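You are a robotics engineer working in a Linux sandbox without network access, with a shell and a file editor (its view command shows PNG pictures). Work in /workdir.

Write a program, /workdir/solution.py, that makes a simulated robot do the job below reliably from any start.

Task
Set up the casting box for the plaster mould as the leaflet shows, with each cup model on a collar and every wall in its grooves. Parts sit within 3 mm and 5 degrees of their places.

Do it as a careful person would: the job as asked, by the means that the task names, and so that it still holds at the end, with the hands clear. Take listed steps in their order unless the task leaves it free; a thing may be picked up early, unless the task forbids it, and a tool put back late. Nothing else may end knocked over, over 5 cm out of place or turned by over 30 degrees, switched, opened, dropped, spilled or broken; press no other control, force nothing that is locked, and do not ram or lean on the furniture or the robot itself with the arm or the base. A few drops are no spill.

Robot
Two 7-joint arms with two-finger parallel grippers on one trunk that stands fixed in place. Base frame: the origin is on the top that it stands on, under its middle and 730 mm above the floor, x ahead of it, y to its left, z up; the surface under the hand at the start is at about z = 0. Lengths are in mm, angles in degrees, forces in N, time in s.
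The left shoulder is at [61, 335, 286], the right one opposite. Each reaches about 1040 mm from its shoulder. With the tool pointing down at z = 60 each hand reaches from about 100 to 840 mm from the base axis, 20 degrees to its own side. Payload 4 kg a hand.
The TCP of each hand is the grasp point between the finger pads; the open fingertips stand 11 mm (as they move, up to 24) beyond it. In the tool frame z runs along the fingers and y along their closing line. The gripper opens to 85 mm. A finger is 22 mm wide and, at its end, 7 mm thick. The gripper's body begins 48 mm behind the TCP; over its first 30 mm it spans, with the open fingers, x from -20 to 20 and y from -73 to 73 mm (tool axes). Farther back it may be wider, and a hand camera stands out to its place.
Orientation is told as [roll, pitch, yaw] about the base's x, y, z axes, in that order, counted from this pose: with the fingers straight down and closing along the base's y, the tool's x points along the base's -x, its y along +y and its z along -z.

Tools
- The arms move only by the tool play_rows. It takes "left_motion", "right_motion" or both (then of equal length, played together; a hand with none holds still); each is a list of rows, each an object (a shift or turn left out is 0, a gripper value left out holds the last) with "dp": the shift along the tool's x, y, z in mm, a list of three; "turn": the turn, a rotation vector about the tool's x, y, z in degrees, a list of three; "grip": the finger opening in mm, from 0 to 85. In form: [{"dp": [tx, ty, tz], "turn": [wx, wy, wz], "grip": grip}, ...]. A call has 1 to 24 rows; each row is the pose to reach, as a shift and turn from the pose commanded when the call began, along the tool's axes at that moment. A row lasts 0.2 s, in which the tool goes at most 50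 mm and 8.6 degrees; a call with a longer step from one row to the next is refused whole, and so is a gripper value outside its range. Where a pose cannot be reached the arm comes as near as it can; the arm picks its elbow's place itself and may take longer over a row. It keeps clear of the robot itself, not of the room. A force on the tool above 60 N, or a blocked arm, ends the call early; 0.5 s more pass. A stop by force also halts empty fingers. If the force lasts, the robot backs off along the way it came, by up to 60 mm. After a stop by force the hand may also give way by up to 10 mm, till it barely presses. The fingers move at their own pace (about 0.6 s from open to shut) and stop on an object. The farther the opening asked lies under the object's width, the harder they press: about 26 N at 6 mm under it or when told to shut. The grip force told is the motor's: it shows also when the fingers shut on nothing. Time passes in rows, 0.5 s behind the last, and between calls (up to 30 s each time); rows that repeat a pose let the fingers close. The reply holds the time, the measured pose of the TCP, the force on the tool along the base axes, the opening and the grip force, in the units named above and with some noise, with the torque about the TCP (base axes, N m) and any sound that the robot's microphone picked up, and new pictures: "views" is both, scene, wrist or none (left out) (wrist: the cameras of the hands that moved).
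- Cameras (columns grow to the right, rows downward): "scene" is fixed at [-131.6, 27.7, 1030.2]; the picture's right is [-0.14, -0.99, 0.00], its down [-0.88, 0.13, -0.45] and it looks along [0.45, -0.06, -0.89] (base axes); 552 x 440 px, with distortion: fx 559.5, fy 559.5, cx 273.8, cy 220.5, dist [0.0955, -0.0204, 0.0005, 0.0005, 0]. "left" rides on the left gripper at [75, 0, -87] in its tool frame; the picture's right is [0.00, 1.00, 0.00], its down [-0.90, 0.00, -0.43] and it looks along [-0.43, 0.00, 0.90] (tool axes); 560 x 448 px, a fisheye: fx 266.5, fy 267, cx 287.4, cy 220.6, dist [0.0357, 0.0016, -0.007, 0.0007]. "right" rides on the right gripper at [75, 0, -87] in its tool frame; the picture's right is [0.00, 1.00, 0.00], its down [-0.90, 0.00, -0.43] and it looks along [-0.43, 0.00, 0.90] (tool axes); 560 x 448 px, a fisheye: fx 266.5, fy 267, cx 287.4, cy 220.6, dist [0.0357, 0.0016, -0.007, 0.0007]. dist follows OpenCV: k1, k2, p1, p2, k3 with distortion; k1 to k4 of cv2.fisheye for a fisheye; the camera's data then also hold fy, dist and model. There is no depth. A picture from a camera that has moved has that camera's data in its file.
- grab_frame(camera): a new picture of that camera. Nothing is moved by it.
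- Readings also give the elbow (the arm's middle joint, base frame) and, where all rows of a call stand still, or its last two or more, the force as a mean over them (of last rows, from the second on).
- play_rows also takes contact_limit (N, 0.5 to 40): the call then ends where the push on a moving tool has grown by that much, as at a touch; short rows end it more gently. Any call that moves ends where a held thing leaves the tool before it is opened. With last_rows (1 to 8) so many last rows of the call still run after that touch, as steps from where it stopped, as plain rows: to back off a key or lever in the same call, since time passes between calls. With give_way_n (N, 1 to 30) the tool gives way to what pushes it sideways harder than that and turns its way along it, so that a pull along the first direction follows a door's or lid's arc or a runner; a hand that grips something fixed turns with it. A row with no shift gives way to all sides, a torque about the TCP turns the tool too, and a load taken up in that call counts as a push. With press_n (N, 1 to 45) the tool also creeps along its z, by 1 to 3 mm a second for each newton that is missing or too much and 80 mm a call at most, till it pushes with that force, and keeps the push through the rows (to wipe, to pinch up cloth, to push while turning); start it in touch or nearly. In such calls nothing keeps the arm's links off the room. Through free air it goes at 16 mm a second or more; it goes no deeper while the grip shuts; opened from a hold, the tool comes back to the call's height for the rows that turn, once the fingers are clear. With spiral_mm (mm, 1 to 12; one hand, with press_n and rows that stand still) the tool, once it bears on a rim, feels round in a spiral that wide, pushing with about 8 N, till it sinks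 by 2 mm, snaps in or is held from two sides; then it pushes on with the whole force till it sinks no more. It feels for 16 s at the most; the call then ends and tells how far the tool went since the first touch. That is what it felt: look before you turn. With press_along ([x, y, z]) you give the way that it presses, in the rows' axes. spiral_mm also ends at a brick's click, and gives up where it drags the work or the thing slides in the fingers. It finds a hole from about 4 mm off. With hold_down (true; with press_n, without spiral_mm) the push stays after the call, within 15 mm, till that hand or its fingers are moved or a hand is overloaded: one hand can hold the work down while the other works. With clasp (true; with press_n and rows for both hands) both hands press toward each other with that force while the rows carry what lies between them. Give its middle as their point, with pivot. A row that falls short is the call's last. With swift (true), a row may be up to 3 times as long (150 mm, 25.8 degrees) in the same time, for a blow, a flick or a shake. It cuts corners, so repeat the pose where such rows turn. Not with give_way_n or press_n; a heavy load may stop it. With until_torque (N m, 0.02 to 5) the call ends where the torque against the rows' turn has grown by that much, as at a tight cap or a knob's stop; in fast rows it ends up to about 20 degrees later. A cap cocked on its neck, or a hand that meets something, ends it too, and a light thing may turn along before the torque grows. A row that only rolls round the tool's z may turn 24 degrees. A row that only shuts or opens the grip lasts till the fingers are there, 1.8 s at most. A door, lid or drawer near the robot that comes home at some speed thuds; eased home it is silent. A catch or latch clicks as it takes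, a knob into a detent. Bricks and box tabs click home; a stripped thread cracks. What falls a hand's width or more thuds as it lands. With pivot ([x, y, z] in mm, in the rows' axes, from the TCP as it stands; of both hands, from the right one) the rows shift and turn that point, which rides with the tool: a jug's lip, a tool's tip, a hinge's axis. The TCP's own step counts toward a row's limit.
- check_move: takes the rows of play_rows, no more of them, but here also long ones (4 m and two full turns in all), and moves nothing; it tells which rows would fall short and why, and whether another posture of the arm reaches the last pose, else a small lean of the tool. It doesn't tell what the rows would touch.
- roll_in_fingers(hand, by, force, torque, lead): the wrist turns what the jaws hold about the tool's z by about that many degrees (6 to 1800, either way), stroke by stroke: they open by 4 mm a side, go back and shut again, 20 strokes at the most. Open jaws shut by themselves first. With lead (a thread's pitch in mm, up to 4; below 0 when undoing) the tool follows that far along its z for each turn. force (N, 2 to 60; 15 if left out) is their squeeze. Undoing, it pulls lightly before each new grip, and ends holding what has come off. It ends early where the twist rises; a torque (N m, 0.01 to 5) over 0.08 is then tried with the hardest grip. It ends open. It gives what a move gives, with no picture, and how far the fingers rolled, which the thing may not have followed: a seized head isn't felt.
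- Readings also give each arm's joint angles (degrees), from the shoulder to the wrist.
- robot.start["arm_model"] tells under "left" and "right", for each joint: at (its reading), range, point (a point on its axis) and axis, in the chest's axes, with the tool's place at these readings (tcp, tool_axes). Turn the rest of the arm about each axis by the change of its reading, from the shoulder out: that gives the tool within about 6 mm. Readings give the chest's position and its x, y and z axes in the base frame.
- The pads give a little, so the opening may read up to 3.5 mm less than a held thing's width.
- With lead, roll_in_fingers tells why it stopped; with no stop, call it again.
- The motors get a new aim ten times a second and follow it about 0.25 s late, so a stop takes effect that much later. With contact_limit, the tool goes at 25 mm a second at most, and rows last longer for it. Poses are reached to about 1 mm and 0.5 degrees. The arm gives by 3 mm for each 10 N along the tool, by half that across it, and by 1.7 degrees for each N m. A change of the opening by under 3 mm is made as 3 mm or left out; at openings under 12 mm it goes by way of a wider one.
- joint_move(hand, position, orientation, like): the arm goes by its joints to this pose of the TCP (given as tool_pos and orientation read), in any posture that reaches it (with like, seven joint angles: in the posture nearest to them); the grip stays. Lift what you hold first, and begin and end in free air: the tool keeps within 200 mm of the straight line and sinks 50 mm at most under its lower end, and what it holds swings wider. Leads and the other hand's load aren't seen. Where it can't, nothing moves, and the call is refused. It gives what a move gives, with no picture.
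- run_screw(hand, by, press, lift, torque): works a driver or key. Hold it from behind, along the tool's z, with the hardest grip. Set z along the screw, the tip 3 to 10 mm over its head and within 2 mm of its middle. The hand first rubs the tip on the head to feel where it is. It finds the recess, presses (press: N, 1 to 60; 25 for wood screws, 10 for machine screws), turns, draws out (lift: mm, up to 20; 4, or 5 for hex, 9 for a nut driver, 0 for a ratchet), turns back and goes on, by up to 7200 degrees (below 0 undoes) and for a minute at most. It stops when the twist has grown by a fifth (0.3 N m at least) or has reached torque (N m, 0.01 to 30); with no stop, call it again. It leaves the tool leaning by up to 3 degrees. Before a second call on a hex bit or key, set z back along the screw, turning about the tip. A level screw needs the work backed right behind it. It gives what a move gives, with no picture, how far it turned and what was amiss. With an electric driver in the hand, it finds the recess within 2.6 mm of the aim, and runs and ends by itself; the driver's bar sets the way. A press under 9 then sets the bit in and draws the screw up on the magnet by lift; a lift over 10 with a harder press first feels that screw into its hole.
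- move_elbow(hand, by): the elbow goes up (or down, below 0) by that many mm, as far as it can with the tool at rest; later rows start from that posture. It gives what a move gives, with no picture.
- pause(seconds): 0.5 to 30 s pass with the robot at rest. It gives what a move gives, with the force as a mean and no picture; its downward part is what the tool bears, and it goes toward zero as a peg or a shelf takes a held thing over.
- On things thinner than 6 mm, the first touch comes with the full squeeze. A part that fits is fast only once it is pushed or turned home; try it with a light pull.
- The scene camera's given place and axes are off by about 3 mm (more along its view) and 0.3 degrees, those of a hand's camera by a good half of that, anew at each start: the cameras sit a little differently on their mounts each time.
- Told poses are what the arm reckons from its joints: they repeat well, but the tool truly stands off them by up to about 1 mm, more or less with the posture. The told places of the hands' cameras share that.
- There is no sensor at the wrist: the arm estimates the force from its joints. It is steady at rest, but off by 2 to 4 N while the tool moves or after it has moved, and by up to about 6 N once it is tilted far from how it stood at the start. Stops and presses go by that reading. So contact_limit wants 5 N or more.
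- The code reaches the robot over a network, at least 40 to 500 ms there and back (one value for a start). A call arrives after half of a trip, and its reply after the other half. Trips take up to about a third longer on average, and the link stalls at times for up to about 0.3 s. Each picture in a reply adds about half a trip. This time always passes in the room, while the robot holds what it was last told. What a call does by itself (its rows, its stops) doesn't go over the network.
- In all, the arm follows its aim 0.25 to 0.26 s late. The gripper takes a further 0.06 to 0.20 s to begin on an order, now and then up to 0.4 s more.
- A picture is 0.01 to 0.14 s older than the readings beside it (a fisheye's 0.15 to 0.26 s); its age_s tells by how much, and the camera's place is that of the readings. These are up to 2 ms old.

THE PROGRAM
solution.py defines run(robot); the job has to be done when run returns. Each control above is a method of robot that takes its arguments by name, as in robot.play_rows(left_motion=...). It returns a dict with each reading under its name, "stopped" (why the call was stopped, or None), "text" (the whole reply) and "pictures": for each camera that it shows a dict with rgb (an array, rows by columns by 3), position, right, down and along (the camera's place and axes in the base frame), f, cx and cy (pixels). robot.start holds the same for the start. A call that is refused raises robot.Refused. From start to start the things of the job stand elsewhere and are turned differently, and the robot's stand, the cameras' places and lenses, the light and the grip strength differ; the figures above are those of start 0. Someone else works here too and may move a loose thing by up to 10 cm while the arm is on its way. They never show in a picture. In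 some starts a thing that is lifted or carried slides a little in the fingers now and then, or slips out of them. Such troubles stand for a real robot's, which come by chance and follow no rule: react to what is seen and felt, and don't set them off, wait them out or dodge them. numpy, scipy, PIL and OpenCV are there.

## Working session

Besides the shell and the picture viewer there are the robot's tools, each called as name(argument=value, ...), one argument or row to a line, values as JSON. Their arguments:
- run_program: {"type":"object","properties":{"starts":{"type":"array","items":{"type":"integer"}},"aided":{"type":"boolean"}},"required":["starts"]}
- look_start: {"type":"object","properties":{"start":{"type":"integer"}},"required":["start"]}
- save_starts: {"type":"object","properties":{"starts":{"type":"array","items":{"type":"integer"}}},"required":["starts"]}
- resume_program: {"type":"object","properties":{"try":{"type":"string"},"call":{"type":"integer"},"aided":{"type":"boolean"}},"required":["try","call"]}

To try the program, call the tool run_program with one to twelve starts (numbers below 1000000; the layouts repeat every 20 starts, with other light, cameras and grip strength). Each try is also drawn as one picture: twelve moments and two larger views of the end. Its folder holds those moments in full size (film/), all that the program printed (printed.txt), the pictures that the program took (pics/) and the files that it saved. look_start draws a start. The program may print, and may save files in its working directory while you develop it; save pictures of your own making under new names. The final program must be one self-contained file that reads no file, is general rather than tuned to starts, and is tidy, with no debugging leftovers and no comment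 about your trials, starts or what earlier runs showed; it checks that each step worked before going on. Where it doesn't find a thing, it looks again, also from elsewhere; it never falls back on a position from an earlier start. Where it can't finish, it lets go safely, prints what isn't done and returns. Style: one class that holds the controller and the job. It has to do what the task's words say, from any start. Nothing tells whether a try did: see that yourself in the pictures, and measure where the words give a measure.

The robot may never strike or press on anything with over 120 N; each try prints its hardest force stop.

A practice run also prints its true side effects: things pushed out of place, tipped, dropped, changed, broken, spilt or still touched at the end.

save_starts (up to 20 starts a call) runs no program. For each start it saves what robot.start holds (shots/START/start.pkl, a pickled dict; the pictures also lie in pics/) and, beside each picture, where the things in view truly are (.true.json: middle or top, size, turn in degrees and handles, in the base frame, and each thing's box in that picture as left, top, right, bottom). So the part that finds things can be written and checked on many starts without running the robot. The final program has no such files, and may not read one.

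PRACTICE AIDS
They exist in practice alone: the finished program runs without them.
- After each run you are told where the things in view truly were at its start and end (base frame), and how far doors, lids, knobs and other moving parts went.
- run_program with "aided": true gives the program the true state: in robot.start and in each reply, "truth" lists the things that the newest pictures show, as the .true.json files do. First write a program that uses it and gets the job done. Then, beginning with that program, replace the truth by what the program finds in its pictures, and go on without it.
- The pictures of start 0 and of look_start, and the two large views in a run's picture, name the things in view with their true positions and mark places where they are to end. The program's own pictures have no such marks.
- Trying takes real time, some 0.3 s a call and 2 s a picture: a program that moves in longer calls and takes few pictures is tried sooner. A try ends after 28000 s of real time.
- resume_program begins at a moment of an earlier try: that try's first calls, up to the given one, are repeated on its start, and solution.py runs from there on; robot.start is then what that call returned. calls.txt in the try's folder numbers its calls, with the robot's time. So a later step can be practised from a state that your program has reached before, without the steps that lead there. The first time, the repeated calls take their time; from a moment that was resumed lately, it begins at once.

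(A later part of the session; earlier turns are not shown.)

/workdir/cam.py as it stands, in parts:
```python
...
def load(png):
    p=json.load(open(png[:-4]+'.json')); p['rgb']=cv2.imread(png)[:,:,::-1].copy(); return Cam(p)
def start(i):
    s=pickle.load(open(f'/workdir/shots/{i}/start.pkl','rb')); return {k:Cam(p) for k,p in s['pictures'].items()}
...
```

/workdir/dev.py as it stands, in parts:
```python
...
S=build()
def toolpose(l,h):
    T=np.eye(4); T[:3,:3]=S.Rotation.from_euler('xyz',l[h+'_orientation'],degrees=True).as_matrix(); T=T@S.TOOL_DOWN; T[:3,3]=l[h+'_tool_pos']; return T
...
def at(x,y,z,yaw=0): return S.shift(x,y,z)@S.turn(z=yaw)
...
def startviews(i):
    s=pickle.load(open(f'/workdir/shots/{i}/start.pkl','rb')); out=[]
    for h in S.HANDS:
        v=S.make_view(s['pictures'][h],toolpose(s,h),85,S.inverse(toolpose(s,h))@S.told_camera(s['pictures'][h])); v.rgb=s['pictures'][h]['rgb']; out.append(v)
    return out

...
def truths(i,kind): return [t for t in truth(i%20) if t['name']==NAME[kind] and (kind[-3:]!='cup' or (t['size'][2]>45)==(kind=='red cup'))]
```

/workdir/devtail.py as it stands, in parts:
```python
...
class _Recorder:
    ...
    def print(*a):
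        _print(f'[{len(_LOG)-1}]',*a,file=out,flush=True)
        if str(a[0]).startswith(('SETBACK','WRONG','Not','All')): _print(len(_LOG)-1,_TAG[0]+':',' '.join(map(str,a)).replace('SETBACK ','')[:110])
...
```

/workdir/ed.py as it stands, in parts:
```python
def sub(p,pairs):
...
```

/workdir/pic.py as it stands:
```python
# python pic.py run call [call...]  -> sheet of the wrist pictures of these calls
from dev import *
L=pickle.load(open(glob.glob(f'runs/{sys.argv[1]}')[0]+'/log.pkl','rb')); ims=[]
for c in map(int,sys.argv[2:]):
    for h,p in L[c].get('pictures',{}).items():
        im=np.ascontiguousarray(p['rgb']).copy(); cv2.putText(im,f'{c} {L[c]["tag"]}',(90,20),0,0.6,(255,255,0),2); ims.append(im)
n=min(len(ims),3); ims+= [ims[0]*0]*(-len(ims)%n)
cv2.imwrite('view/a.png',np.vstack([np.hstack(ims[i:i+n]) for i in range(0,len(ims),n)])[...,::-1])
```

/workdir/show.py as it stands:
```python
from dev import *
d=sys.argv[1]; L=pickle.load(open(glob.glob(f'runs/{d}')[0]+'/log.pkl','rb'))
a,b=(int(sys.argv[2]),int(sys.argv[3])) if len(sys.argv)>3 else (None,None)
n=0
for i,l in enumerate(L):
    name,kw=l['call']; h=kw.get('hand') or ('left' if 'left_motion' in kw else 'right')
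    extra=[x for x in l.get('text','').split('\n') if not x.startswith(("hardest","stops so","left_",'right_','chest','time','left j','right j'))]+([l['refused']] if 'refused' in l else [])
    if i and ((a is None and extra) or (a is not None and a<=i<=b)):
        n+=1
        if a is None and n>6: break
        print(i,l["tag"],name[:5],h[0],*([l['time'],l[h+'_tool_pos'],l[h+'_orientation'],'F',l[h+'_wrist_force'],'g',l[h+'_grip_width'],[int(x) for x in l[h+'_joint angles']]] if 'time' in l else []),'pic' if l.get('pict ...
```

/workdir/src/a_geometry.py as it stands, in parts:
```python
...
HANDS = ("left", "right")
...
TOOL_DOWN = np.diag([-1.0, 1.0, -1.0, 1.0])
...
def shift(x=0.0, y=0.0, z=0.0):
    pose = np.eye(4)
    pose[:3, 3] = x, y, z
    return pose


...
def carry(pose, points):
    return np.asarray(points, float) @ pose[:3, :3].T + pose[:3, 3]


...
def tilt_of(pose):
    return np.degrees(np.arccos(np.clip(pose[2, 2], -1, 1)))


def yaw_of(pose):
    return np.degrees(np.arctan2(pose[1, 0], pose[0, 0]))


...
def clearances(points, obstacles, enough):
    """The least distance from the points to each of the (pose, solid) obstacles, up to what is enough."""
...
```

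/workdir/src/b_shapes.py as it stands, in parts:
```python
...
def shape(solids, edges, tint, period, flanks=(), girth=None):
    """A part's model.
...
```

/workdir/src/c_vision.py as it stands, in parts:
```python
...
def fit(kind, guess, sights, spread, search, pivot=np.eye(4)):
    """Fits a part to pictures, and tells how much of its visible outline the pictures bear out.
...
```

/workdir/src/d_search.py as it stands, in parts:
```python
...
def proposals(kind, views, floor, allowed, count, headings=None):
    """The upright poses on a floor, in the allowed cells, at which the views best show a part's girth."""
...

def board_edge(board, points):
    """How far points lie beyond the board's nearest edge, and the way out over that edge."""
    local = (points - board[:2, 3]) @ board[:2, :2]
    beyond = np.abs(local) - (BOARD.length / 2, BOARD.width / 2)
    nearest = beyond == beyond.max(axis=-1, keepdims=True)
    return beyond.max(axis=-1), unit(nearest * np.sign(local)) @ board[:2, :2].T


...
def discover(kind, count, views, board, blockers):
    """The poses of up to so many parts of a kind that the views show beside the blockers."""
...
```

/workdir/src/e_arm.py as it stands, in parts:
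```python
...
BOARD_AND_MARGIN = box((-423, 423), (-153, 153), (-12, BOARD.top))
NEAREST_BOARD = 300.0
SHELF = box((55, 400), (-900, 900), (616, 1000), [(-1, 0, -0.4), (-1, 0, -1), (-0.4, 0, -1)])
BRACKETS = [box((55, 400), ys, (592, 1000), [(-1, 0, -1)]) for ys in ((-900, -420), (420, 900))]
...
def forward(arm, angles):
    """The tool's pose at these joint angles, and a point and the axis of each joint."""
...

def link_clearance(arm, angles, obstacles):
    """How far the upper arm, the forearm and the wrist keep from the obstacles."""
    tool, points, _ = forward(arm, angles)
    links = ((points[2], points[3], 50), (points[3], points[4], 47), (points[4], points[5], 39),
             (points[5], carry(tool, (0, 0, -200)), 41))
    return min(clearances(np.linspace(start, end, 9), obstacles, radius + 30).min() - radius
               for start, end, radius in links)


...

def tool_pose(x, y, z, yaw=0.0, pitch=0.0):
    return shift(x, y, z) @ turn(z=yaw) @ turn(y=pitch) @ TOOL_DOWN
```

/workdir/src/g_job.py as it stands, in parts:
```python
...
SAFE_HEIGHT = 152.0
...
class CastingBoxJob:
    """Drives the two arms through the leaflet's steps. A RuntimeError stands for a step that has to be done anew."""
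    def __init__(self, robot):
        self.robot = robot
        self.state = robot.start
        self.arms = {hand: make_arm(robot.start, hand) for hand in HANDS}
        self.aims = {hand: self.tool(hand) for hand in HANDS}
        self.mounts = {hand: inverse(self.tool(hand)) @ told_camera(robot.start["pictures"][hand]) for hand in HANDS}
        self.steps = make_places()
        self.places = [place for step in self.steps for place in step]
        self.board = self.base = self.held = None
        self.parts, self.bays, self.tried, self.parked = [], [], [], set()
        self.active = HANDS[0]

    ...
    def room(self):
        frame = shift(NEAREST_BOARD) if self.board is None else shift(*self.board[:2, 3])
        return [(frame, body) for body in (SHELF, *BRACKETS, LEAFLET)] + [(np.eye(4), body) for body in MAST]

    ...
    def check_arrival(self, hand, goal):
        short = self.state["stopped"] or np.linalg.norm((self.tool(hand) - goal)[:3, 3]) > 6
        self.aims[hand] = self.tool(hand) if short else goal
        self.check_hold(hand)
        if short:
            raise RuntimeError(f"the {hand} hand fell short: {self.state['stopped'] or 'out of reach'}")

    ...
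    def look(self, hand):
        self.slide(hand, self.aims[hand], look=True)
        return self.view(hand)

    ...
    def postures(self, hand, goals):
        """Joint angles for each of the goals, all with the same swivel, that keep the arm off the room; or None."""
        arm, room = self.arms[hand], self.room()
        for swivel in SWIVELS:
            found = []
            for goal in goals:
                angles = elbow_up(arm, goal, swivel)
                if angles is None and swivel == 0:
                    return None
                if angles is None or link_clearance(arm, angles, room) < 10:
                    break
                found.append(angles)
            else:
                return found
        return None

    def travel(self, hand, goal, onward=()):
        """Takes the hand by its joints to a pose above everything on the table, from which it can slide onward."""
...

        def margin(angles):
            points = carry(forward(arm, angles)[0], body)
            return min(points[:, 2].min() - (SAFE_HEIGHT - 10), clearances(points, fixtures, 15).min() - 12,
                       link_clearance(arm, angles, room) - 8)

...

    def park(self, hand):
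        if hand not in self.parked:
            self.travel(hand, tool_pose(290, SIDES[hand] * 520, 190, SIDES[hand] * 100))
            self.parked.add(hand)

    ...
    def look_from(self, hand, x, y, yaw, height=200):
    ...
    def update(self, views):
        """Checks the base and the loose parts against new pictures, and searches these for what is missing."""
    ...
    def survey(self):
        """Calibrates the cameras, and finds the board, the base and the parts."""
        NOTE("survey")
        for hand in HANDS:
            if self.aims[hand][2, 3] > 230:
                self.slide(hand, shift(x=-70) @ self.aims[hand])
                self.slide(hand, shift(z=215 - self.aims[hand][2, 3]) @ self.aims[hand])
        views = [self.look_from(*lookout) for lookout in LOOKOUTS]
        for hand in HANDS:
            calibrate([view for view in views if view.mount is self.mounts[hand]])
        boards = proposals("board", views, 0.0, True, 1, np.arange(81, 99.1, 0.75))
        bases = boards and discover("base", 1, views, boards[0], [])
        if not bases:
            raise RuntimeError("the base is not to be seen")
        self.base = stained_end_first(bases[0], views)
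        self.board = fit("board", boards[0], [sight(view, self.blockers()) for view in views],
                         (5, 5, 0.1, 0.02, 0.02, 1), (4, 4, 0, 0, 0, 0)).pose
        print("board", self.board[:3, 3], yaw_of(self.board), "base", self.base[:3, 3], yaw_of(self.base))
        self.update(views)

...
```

```bash
cd /workdir; sed -n 150,164p runs/015_start26/log.txt | cut -c1-170; python show.py 015_start26 238 251 | cut -c1-170; python pic.py 015_start26 243 251; grep -h "^\[274" runs/015_start3/log.txt | cut -c1-100; for r in "3 49 51" "26 271 273" "21 236 238" "31 346 347"; do python show.py 015_start$r | cut -c1-260; done
```

```text
[231]    base [-0.33 -0.72 -0.11  0.1   0.2  -0.08] 0.86 197
[231]    seat short wall [-0.55 -0.61  0.25  0.01  0.02 -0.05] 0.97 60
[231] short wall left [209.48 356.14  24.26] lean -35 cost 69 602.7
[234]    part [-1.97  4.28  0.01  1.99 -0.04 -0.53] 0.88 136
[236]    part [2.81 0.28 0.01 0.29 0.07 0.12] 0.87 129
[238]    grip [-0.08  0.29  0.23  0.26  0.08  0.23] 5.9
[242]    base [-0.43  0.81  0.14  0.24 -0.25  0.11] 0.91 63
[242]    seat post [-0.73 -0.03 -0.44 -0.37  0.34 -0.6 ] 0.92 67
[242]    seat post [-0.36 -0.1  -0.31  0.05  0.08  0.2 ] 0.84 127
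[245]    lower [-0.36  0.1  90.    0.22  0.01  0.23] [-0.81  0.33 84.2   0.06  0.61  0.05] False [2.0, 1.8, 2.4]
[246]    lower [-0.81  0.33 84.2   0.06  0.61  0.05] [-2.08  1.28 82.04  0.3   1.31 -0.13] False [1.8, 1.2, 1.9]
[247]    lower [-2.08  1.28 82.04  0.3   1.31 -0.13] [-2.65  0.97 80.84  0.38  2.31 -0.39] False [3.3, 1.7, 2.8]
[248]    lower [-2.65  0.97 80.84  0.38  2.31 -0.39] [-5.46  2.49 78.87  0.61  4.81 -0.37] False [1.6, 1.3, 2.4]
[251]    base [ 0.18 -0.74  0.08 -0.03  0.05  0.11] 0.96 51
[251] SETBACK the base is not where it was
238 grip short wall play_ l 619.1 [204.9, 366.2, 104.1] [-0.2, -35.0, -90.1] F [1.0, 0.3, 1.4] g 5.9 [-55, 26, 0, 140, -26, 46, -10]  
239 grip short wall play_ l 620.6 [205.0, 365.8, 129.7] [-0.1, -35.0, -90.1] F [0.4, 0.2, -1.6] g 5.9 [-55, 21, 1, 139, -23, 52, -13]  
240 carry short wall play_ l 622.2 [204.3, 366.3, 232.2] [0.3, -35.0, -90.1] F [1.0, 1.3, -1.2] g 5.9 [-54, 4, 2, 130, -19, 76, -23]  
241 carry short wall joint l 626.6 [207.4, 155.8, 232.6] [-0.2, -34.9, -168.2] F [1.3, 1.2, 0.1] g 5.9 [21, 15, -2, 115, -19, 79, -26]  
242 hover short wall play_ l 627.7 [207.2, 156.1, 215.0] [-0.2, -34.9, -168.1] F [1.3, 0.8, 0.4] g 5.9 [21, 17, -2, 117, -19, 76, -25] pic 
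243 lower short wall play_ l 629.2 [207.1, 156.7, 209.1] [-0.2, -34.9, -168.1] F [1.7, 1.2, 0.0] g 5.9 [21, 17, -2, 117, -19, 75, -25]  
244 lower short wall play_ l 630.5 [206.8, 156.8, 201.0] [-0.2, -34.9, -168.1] F [2.2, 1.4, 0.2] g 5.9 [21, 18, -2, 118, -19, 73, -24]  
245 lower short wall play_ l 632.6 [207.1, 157.3, 195.1] [0.0, -35.5, -168.4] F [2.0, 1.8, 2.4] g 5.9 [21, 19, -2, 118, -19, 72, -23]  stopped in row 7 (left hand): the f
246 lower short wall play_ l 634.2 [206.7, 157.8, 192.8] [-0.3, -36.2, -168.4] F [1.8, 1.2, 1.9] g 5.9 [20, 20, -2, 118, -19, 73, -23]  stopped in row 4 (left hand): the 
247 lower short wall play_ l 635.7 [207.6, 157.5, 191.4] [-0.4, -37.2, -168.6] F [3.3, 1.7, 2.8] g 5.9 [20, 21, -2, 117, -19, 73, -23]  stopped in row 4 (left hand): the 
248 lower short wall play_ l 637.5 [208.0, 158.8, 188.8] [-0.7, -39.7, -168.4] F [1.6, 1.3, 2.4] g 5.9 [19, 23, -2, 117, -19, 74, -21]  stopped in row 6 (left hand): the 
249 lower short wall play_ l 638.7 [208.1, 158.7, 189.1] [-0.8, -39.3, -168.4] F [1.1, 0.6, 1.7] g 5.9 [19, 23, -2, 117, -19, 74, -22] pic 
250 lower short wall play_ l 640.3 [208.8, 158.7, 213.1] [-0.8, -39.1, -168.4] F [1.4, 1.9, -0.5] g 5.9 [19, 20, -2, 115, -19, 79, -23]  
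251 hover short wall play_ l 641.4 [208.7, 158.4, 214.6] [-0.8, -39.2, -168.3] F [1.2, 1.0, -0.4] g 5.9 [19, 20, -2, 115, -19, 79, -23] pic 
[274]    base [-0.19 -0.07 -0.33 -0.09  0.19  0.04] 0.81 69
[274]    seat collar [ -0.21   1.05  -0.63   0.63   0.13 135.  ] 0.77 99
[274]    seat collar [ -0.03   0.54  -0.54  -0.09  -0.36 165.  ] 0.78 99
[274]    seat red cup [  -0.08    0.71    0.14   -0.12   -0.39 -150.  ] 0.81 178
[274]    seat grey cup [ 0.32  0.27 -0.09 -0.58 -0.21 30.  ] 0.77 145
[274]    seat post [-1.5   0.65 -1.49 -0.35  0.36  0.15] 0.81 220
[274]    seat post [-0.4   0.41 -0.47  0.1   0.36  0.  ] 0.74 280
[274]    seat post [-0.1  -1.45 -1.24 -0.12  0.19  0.01] 0.83 225
[274]    seat post [-2.56 -1.55 -2.56  0.01  0.1  -0.24] 0.73 210
[274]    seat long wall [-0.12  0.52 -0.47 -0.12 -0.59 -0.34] 0.91 222
[274]    seat long wall [-0.36  1.43 -1.29  0.01 -0.48 -0.4 ] 0.93 188
[274]    seat short wall [-0.03  0.26 -0.37 -0.06  0.33 -0.01] 0.96 120
[274]    seat short wall [ 1.07  1.17 -0.88  0.02  0.31  0.5 ] 0.88 78
[274] WRONG post
[274] tie bar left [413.76  17.    11.15] lean 0 cost 18 714.8
49 grip collar play_ r 161.3 [232.4, -387.6, 37.5] [0.1, -35.1, 90.0] F [0.5, -1.3, 0.8] g 56.0 [-57, 41, -5, 135, -29, 36, -7]  
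50 grip collar play_ r 162.7 [233.1, -387.9, 62.2] [0.1, -35.1, 90.1] F [-1.0, -1.4, -0.1] g 56.0 [-56, 36, -3, 135, -27, 41, -10]  
51 carry collar play_ r 164.7 [233.1, -387.2, 178.0] [0.1, -35.0, 90.0] F [0.5, -2.1, 0.1] g 44.5 [-55, 15, -2, 129, -21, 65, -22]  stopped in row 4 (right hand): the held thing left the tool; the commanded pose is now the measured one
271 grip short wall play_ l 692.6 [204.2, 364.9, 105.3] [0.2, -35.0, -90.2] F [1.1, 0.8, 1.1] g 5.9 [-56, 25, 0, 140, -25, 46, -10]  
272 grip short wall play_ l 694.1 [204.4, 364.6, 129.6] [0.2, -34.9, -90.3] F [0.3, 1.0, -2.2] g 5.9 [-56, 20, 0, 139, -23, 52, -13]  
273 carry short wall play_ l 695.5 [204.3, 364.4, 227.7] [0.2, -34.5, -90.2] F [1.6, 0.6, -0.6] g 0.0 [-54, 4, 1, 130, -19, 75, -23]  stopped in row 4 (left hand): the held thing left the tool; the commanded pose is now the measured one
236 grip short wall play_ l 580.1 [253.9, 250.2, 104.0] [0.0, -14.8, 89.8] F [0.8, -2.2, 2.1] g 6.0 [39, 16, 0, 138, 19, 35, 34]  
237 grip short wall play_ l 581.5 [254.3, 250.2, 129.3] [0.0, -14.8, 89.8] F [1.5, 0.2, -2.8] g 6.0 [38, 12, 0, 136, 17, 42, 37]  
238 carry short wall play_ l 582.5 [253.8, 250.4, 188.5] [-0.1, -14.7, 89.7] F [0.8, -1.2, -1.1] g 0.0 [37, 3, -1, 130, 14, 56, 42]  stopped in row 3 (left hand): the held thing left the tool; the commanded pose is now the measured one
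346 grip tie bar play_ r 967.7 [465.5, -92.0, 39.8] [0.2, -35.0, 92.0] F [3.2, -2.0, 0.4] g 16.1 [3, 45, -7, 112, -60, 34, -41]  
347 grip tie bar play_ r 969.4 [465.2, -92.3, 64.6] [0.1, -34.9, 92.0] F [2.3, 0.6, -0.4] g 4.7 [4, 41, -5, 112, -58, 37, -45]  stopped in row 4 (right hand): the held thing left the tool; the commanded pose is now the measured one
```

View /workdir/view/a.png

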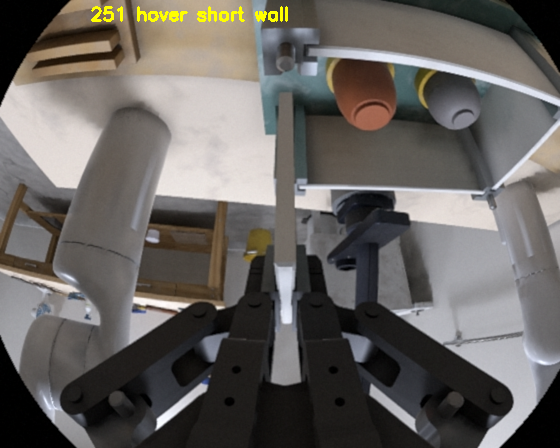

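```bash
cd /workdir; cat > t3.py <<'E'
from dev import *
import os,time
L=pickle.load(open('runs/015_start26/log.pkl','rb'))
for k in range(244,250): print(k,L[k]['left_ft_torque'],toolpose(L[k],'left')[:3,1])
import types
for i in sorted(map(int,[d for d in os.listdir('shots') if d.isdigit()])):
    s=pickle.load(open(f'shots/{i}/start.pkl','rb')); V=startviews(i)
    lw=truths(i,'long wall'); B=at(max(t['centre'][0] for t in lw)-75,lw[0]['centre'][1]-290,0,90)
    t=time.time(); P=S.proposals('board',V,0.0,True,1,np.arange(81,99.1,0.75))
    J=S.CastingBoxJob(types.SimpleNamespace(start=s)); J.board=B
    cl=[round(S.link_clearance(J.arms[h],np.array(s[h+'_joint angles']),J.room()[:3])) for h in S.HANDS]
    print(i,B[:2,3],P and (P[0][:2,3]-B[:2,3],round(S.yaw_of(P[0]))),cl,*[np.round(s[h+'_tool_pos']).astype(int) for h in S.HANDS],*([np.round(s[h+'_joint angles']).astype(int) for h in S.HANDS if abs(s[h+'_joint angles'][2])>60]))
E
python t3.py
```

```text
244 [-0.17, 0.25, -0.09] [ 0.2  -0.98 -0.  ]
245 [0.04, 0.39, -0.15] [ 0.2  -0.98 -0.  ]
246 [-0.08, 0.36, -0.15] [ 0.2  -0.98 -0.  ]
247 [-0.02, 0.6, -0.17] [ 0.19 -0.98 -0.01]
248 [-0.15, 0.27, -0.02] [ 0.19 -0.98 -0.01]
249 [-0.05, 0.22, -0.14] [ 0.19 -0.98 -0.01]
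0 [360. -35.] (array([0., 3.]), 90) [27, -10] [347 146 365] [ 384 -253  365] [123 -29  76  95  28  92 133]
1 [360. -35.] (array([-4.,  1.]), 90) [29, 30] [344 151 365] [ 336 -169  365]
2 [360.  65.] (array([ 0., -1.]), 90) [22, 2] [352 296 364] [372 -58 364] [102 -24  67 100  22  90 143]
3 [309. -93.] (array([-3., -1.]), 90) [7, 30] [375  25 235] [ 284 -247  293]
4 [353.  29.] (array([-3., -1.]), 90) [23, 10] [344 153 365] [ 358 -119  364]
5 [360.  15.] (array([ 2., -1.]), 90) [30, 7] [331 180 265] [366 -87 365]
6 [310.  65.] (array([ 0., -1.]), 90) [1, 16] [323 193 364] [370 -68 235]
7 [360. -35.] (array([0., 1.]), 90) [12, 30] [362 102 365] [ 318 -202  336]
8 [360.  15.] (array([0., 1.]), 90) [22, 24] [352 132 357] [ 350 -138  365]
9 [360.  15.] (array([-2.,  1.]), 90) [5, 17] [466 280 235] [ 358 -117  366] [-40  41 -80  98  41  78 132]
10 [360.  15.] (array([-2., -1.]), 90) [28, 10] [347 147 349] [364 -95 365]
11 [360.  15.] (array([-2., -1.]), 90) [30, 19] [343 154 364] [ 354 -127  365]
12 [353.  12.] (array([1., 0.]), 91) [25, 30] [342 156 364] [ 334 -172  364]
13 [360.  65.] (array([-2.,  5.]), 90) [30, 9] [329 183 332] [365 -91 351]
14 [360. 115.] (array([0., 1.]), 90) [22, 30] [352 414 365] [375  21 235] [ 95 -38  63  98  34  99 148]
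15 [310.  65.] (array([-4., -3.]), 90) [19, -3] [304 222 315] [ 499 -336  244] [-137  -51  -86   91  -51   92 -130]
16 [360. -85.] (array([-2., -1.]), 90) [6, 8] [368  74 366] [ 366 -278  338] [-64   9 -82  99   9  80 160]
17 [362.   1.] (array([-6.,  1.]), 90) [19, 14] [357 120 365] [ 362 -104  355]
18 [354.  29.] (array([0., 1.]), 90) [30, -1] [337 167 366] [369 -73 365]
19 [360.  15.] (array([ 0., -3.]), 90) [22, 19] [352 132 364] [ 355 -125  364]
102 [360.  65.] (array([0., 1.]), 90) [30, 4] [290 240 294] [369 -73 363]
103 [309. -93.] (array([ 1., -1.]), 90) [15, 23] [372  58 235] [ 300 -227  299]
105 [360.  15.] (array([-2., -1.]), 90) [30, 19] [316 204 264] [ 355 -125  365]
106 [310.  65.] (array([ 0., -1.]), 90) [20, 15] [304 221 328] [372 -61 235]
109 [360.  15.] (array([-2.,  1.]), 90) [30, 24] [330 182 321] [ 349 -140  364]
114 [360. 115.] (array([-2., -1.]), 90) [2, 0] [371 397 356] [374 -40 365]
115 [310.  65.] (array([ 0., -3.]), 90) [24, -3] [299 228 310] [ 499 -336  244] [118 -31  61 113  27  84 116] [-137  -51  -86   91  -51   92 -130]
116 [360. -85.] (array([-2., -1.]), 90) [-2, 30] [376  22 365] [ 339 -311  365] [105 -32  61 102  28  95 134]
120 [360. -35.] (array([-2., -1.]), 90) [15, 30] [359 113 365] [ 317 -203  286]
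122 [360.  65.] (array([-2., -1.]), 90) [-6, 10] [380 259 364] [364 -96 364] [-46   8 -66  92   7  84 160]
129 [360.  15.] (array([ 0., -1.]), 90) [30, 24] [339 164 365] [ 350 -139  345]
134 [360. 115.] (array([ 0., -1.]), 90) [9, 30] [365 404 365] [377   0 235] [100 -39  64  97  35 100 145]
135 [310.  65.] (array([ 0., -5.]), 90) [23, -3] [301 225 312] [ 499 -336  244] [119 -31  62 112  27  84 116] [-137  -51  -86   91  -51   92 -130]
136 [360. -85.] (array([-2.,  1.]), 90) [8, 30] [366  87 364] [ 317 -202  303]
149 [360.  15.] (array([-2.,  3.]), 90) [30, 17] [315 205 269] [ 357 -118  365]
155 [310.  65.] (array([ 0., -3.]), 90) [26, 2] [299 229 320] [ 499 -336  182] [  41   38   68  100  -38   68 -142]
169 [360.  15.] (array([0., 1.]), 90) [28, 6] [346 148 364] [368 -79 365]
175 [310.  65.] (array([ 0., -5.]), 90) [30, -5] [283 247 348] [ 498 -335  181]
189 [360.  15.] (array([ 0., -1.]), 90) [30, 9] [317 203 261] [364 -93 365]
195 [310.  65.] (array([ 2., -5.]), 90) [30, 2] [297 232 289] [ 499 -336  181] [  41   38   68  100  -38   68 -142]
```

```bash
cd /workdir; cat ed.py; cp -r src src_bak_016; python - <<'E'
from ed import sub
sub('e_arm.py',[
("NEAREST_BOARD = 300.0\n",""),
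(("def link_clearance(","def tool_pose("),'''def link_clearances(arm, angles, obstacles):
    """How far the upper arm, the forearm and the wrist keep from each of the obstacles."""
    tool, points, _ = forward(arm, angles)
    links = ((points[2], points[3], 50), (points[3], points[4], 47), (points[4], points[5], 39),
             (points[5], carry(tool, (0, 0, -200)), 41))
    return np.min([clearances(np.linspace(start, end, 9), obstacles, radius + 30) - radius
                   for start, end, radius in links], axis=0)


def join(start, end, is_clear):
    """Grows a tree of clear legs from each end, and gives the joint angles along the first path that joins them."""
    def nearest(tree, angles):
        return min(tree, key=lambda path: np.linalg.norm(path[-1] - angles))

    if is_clear(start, end):
        return [start, end]
    chance, trees = np.random.default_rng(0), ([[start]], [[end]])
    for attempt in range(1500):
        side = attempt % 2
        aim = start + chance.uniform(-0.1, 1.1) * (end - start) + chance.normal(0, 8 + attempt / 25, 7)
        path = nearest(trees[side], aim)
        step = path[-1] + (aim - path[-1]) * min(1.0, chance.uniform(8, 40) / np.abs(aim - path[-1]).max())
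        if is_clear(path[-1], step):
            trees[side].append(path + [step])
            other = nearest(trees[1 - side], step)
            if is_clear(step, other[-1]):
                return (path + [step] + other[::-1])[::1 - 2 * side]
    return None


def route(start, end, margins):
    """The joint angles to pass through so that the margins, a function of them, hold up on the way; or None.

    A margin that is short at one of the ends has to grow with the distance from that end.
    """
    shortfalls = [margins(angles) - 2 for angles in (start, end)]

    def holds(angles):
        needed = [short + np.abs(angles - at)[:6].max() for short, at in zip(shortfalls, (start, end))]
        return (margins(angles) >= np.min(needed, axis=0, initial=0.0)).all()

    def is_clear(here, there):
        passed = np.linspace(there, here, int(np.abs(there - here).max() / 5) + 2, endpoint=False)
        return all(map(holds, [*passed[::4], *np.delete(passed, np.s_[::4], axis=0)]))

    path, way = join(start, end, is_clear), []
    while path and len(path) > 1:
        skip = next((index for index in range(len(path) - 1, 1, -1) if is_clear(path[0], path[index])), 1)
        way += list(np.linspace(path[0], path[skip], int(np.abs(path[skip] - path[0])[:4].max() / 70) + 2)[1:])
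        path = path[skip:]
    return way or None


''')])
sub('g_job.py',[
("        self.board = self.base = self.held = None\n","        self.board = self.base = self.held = None\n"),
("        frame = shift(NEAREST_BOARD) if self.board is None else shift(*self.board[:2, 3])\n","        frame = shift(*self.board[:2, 3])\n"),
("link_clearance(arm, angles, room) < 10","link_clearances(arm, angles, room).min() < 10"),
(("        def margin(angles):","    def park("),'''        def margins(angles):
            points = carry(forward(arm, angles)[0], body)
            return np.r_[points[:, 2].min() - (SAFE_HEIGHT - 10), 650 - np.abs(points[:, 1]).max(),
                         clearances(points, fixtures, 15) - 12, link_clearances(arm, angles, room) - 8,
                         angles - arm.limits[:, 0] - 3, arm.limits[:, 1] - angles - 3]

        ends = self.postures(hand, [goal, *onward])
        way = ends and route(np.array(self.state[f"{hand}_joint angles"], float), ends[0], margins)
        if not way:
            raise RuntimeError(f"the {hand} hand finds no clear way")
        self.parked.discard(hand)
        for angles, pose in zip(way, [forward(arm, angles)[0] for angles in way[:-1]] + [goal]):
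            orientation = Rotation.from_matrix((pose @ TOOL_DOWN)[:3, :3]).as_euler("xyz", degrees=True)
            self.state = self.robot.joint_move(hand=hand, position=pose[:3, 3].tolist(),
                                               orientation=orientation.tolist(), like=angles.tolist())
            self.check_arrival(hand, pose)

'''),
(("        for hand in HANDS:\n            if self.aims[hand][2, 3] > 230:","        views = [self.look_from(*lookout)"),'''        self.board = find_board([self.look(hand) for hand in HANDS])
'''),
('''        boards = proposals("board", views, 0.0, True, 1, np.arange(81, 99.1, 0.75))
        bases = boards and discover("base", 1, views, boards[0], [])
''','''        self.board = find_board(views)
        bases = discover("base", 1, views, self.board, [])
'''),
('''fit("board", boards[0],''','''fit("board", self.board,'''),
])
sub('d_search.py',[("def board_edge(",'''def find_board(views):
    for pose in proposals("board", views, 0.0, True, 1, np.arange(81, 99.1, 0.75)):
        return pose
    raise RuntimeError("the board is not to be seen")


def board_edge(''')])
E
cat > t4.py <<'E'
from dev import *
import os,time,types
S.NOTE=lambda t:None
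class Ideal:
    class Refused(Exception): pass
    def __init__(s,start): s.start=start; s.st=dict(start,stopped=None); s.log=[]
    def joint_move(s,hand,position,orientation,like):
        s.st=dict(s.st); s.st.update({hand+'_tool_pos':position,hand+'_orientation':orientation,hand+'_joint angles':like}); s.log.append((hand[0],np.round(position).astype(int).tolist(),round(180-S.tilt_of(toolpose(s.st,hand))))); return s.st
if __name__=='__main__':
  for i in sorted(map(int,[d for d in os.listdir('shots') if d.isdigit()]))+[35]:
    s=pickle.load(open(f'shots/{i}/start.pkl','rb')) if i!=35 else pickle.load(open('runs/015_start35/log.pkl','rb'))[0]
    lw=truths(i,'long wall'); B=at(max(t['centre'][0] for t in lw)-75,lw[0]['centre'][1]-290,0,90)
    R=Ideal(s); J=S.CastingBoxJob(R); J.board=B; t=time.time()
    try:
        J.park('right'); J.travel('left',S.tool_pose(280,20,200,90))
    except RuntimeError as e: print(i,'ERR',e)
    if len(R.log)>2 or time.time()-t>1: print(i,round(time.time()-t,1),*R.log)
E
python t4.py
```

```text
def sub(p,pairs):
    p='/workdir/src/'+p; s=open(p).read()
    for a,b in pairs:
        if isinstance(a,tuple):
            i=s.index(a[0]); j=s.index(a[1],i) if a[1] else len(s); s=s[:i]+b+s[j:]
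        else:
            assert a in s,a
            s=s.replace(a,b)
    open(p,'w').write(s)
0 0.5 ('r', [316, -35, 453], 20) ('r', [428, -270, 349], 16) ('r', [332, -502, 242], 12) ('r', [290, -520, 190], 0) ('l', [280, 20, 200], 0)
1 0.1 ('r', [251, -429, 238], 8) ('r', [290, -520, 190], 0) ('l', [280, 20, 200], 0)
2 0.3 ('r', [376, -83, 398], 14) ('r', [268, -428, 240], 8) ('r', [290, -520, 190], 0) ('l', [280, 20, 200], 0)
3 0.1 ('r', [330, -373, 249], 3) ('r', [290, -520, 190], 0) ('l', [280, 20, 200], 0)
4 0.3 ('r', [341, -316, 301], 10) ('r', [290, -520, 190], 0) ('l', [280, 20, 200], 0)
5 0.3 ('r', [372, -153, 418], 6) ('r', [355, -303, 308], 10) ('r', [290, -520, 190], 0) ('l', [280, 20, 200], 0)
6 0.3 ('r', [260, 14, 259], 7) ('r', [390, -454, 180], 11) ('r', [290, -520, 190], 0) ('l', [227, 108, 260], 8) ('l', [280, 20, 200], 0)
8 0.2 ('r', [265, -78, 394], 10) ('r', [376, -468, 220], 11) ('r', [290, -520, 190], 0) ('l', [280, 20, 200], 0)
9 0.3 ('r', [342, -315, 302], 10) ('r', [290, -520, 190], 0) ('l', [365, 131, 179], 10) ('l', [280, 20, 200], 0)
10 0.3 ('r', [368, -158, 417], 6) ('r', [351, -305, 307], 10) ('r', [290, -520, 190], 0) ('l', [280, 20, 200], 0)
11 0.3 ('r', [338, -321, 300], 9) ('r', [290, -520, 190], 0) ('l', [280, 20, 200], 0)
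12 0.2 ('r', [250, -429, 238], 8) ('r', [290, -520, 190], 0) ('l', [280, 20, 200], 0)
13 0.4 ('r', [380, -339, 332], 20) ('r', [290, -520, 190], 0) ('l', [280, 20, 200], 0)
14 0.2 ('r', [425, -446, 184], 12) ('r', [290, -520, 190], 0) ('l', [280, 20, 200], 0)
15 0.9 ('r', [323, -434, 211], 21) ('r', [304, -461, 307], 19) ('r', [290, -520, 190], 0) ('l', [280, 20, 200], 0)
16 0.2 ('r', [332, -205, 357], 13) ('r', [360, -363, 262], 4) ('r', [290, -520, 190], 0) ('l', [280, 20, 200], 0)
17 0.2 ('r', [347, -309, 301], 10) ('r', [290, -520, 190], 0) ('l', [280, 20, 200], 0)
18 0.3 ('r', [363, -97, 370], 10) ('r', [360, -299, 311], 10) ('r', [290, -520, 190], 0) ('l', [280, 20, 200], 0)
19 0.2 ('r', [339, -319, 300], 10) ('r', [290, -520, 190], 0) ('l', [280, 20, 200], 0)
102 0.2 ('r', [314, 24, 438], 16) ('r', [360, -300, 310], 10) ('r', [290, -520, 190], 0) ('l', [280, 20, 200], 0)
103 0.1 ('r', [366, -316, 253], 5) ('r', [385, -452, 204], 13) ('r', [290, -520, 190], 0) ('l', [280, 20, 200], 0)
105 0.2 ('r', [339, -319, 300], 10) ('r', [290, -520, 190], 0) ('l', [280, 20, 200], 0)
106 0.1 ('r', [259, 24, 260], 7) ('r', [393, -453, 179], 11) ('r', [290, -520, 190], 0) ('l', [280, 20, 200], 0)
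109 0.2 ('r', [265, -78, 393], 10) ('r', [255, -429, 238], 9) ('r', [290, -520, 190], 0) ('l', [280, 20, 200], 0)
114 0.4 ('r', [382, -76, 400], 14) ('r', [372, -292, 317], 10) ('r', [290, -520, 190], 0) ('l', [316, 175, 319], 10) ('l', [280, 20, 200], 0)
115 0.9 ('r', [323, -434, 211], 21) ('r', [304, -461, 307], 19) ('r', [290, -520, 190], 0) ('l', [280, 20, 200], 0)
116 0.1 ('r', [332, -359, 360], 9) ('r', [335, -431, 290], 8) ('r', [290, -520, 190], 0) ('l', [280, 20, 200], 0)
122 0.3 ('r', [368, -159, 415], 6) ('r', [351, -305, 306], 10) ('r', [290, -520, 190], 0) ('l', [348, 221, 383], 13) ('l', [335, 112, 293], 1) ('l', [280, 20, 200], 0)
129 0.1 ('r', [268, -74, 372], 11) ('r', [254, -429, 235], 9) ('r', [290, -520, 190], 0) ('l', [280, 20, 200], 0)
134 0.2 ('r', [418, -448, 183], 12) ('r', [290, -520, 190], 0) ('l', [280, 20, 200], 0)
135 0.9 ('r', [323, -434, 211], 21) ('r', [304, -461, 307], 19) ('r', [290, -520, 190], 0) ('l', [280, 20, 200], 0)
149 0.2 ('r', [341, -316, 302], 10) ('r', [290, -520, 190], 0) ('l', [280, 20, 200], 0)
155 0.5 ('r', [396, -214, 169], 14) ('r', [363, -251, 180], 17) ('r', [344, -392, 178], 11) ('r', [290, -520, 190], 0) ('l', [280, 20, 200], 0)
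169 0.3 ('r', [362, -103, 369], 10) ('r', [357, -301, 310], 10) ('r', [290, -520, 190], 0) ('l', [280, 20, 200], 0)
175 0.5 ('r', [403, -245, 175], 12) ('r', [366, -251, 185], 15) ('r', [350, -394, 183], 9) ('r', [290, -520, 190], 0) ('l', [280, 20, 200], 0)
189 0.2 ('r', [369, -157, 417], 6) ('r', [352, -305, 307], 10) ('r', [290, -520, 190], 0) ('l', [280, 20, 200], 0)
195 0.6 ('r', [396, -213, 168], 14) ('r', [363, -250, 179], 17) ('r', [344, -392, 178], 11) ('r', [290, -520, 190], 0) ('l', [280, 20, 200], 0)
35 3.1 ('r', [644, -346, 173], 11) ('r', [800, -284, 275], 58) ('r', [469, -96, 261], 57) ('r', [302, -522, 253], 5) ('r', [290, -520, 190], 0) ('l', [280, 20, 200], 0)
```

```bash
cd /workdir; python - <<'E'
import pickle,cv2,numpy as np
s=pickle.load(open('runs/015_start35/log.pkl','rb'))[0]
a=s['pictures']['scene']['rgb']; b=s['pictures']['right']['rgb'][:440]; c=cv2.imread('runs/015_start35/film/02_6s.png')[...,::-1]; c=cv2.resize(c,(int(c.shape[1]*440/c.shape[0]),440))
cv2.imwrite('view/a.png',np.hstack([a,b,c])[...,::-1])
E
```

```text
(no output)
```

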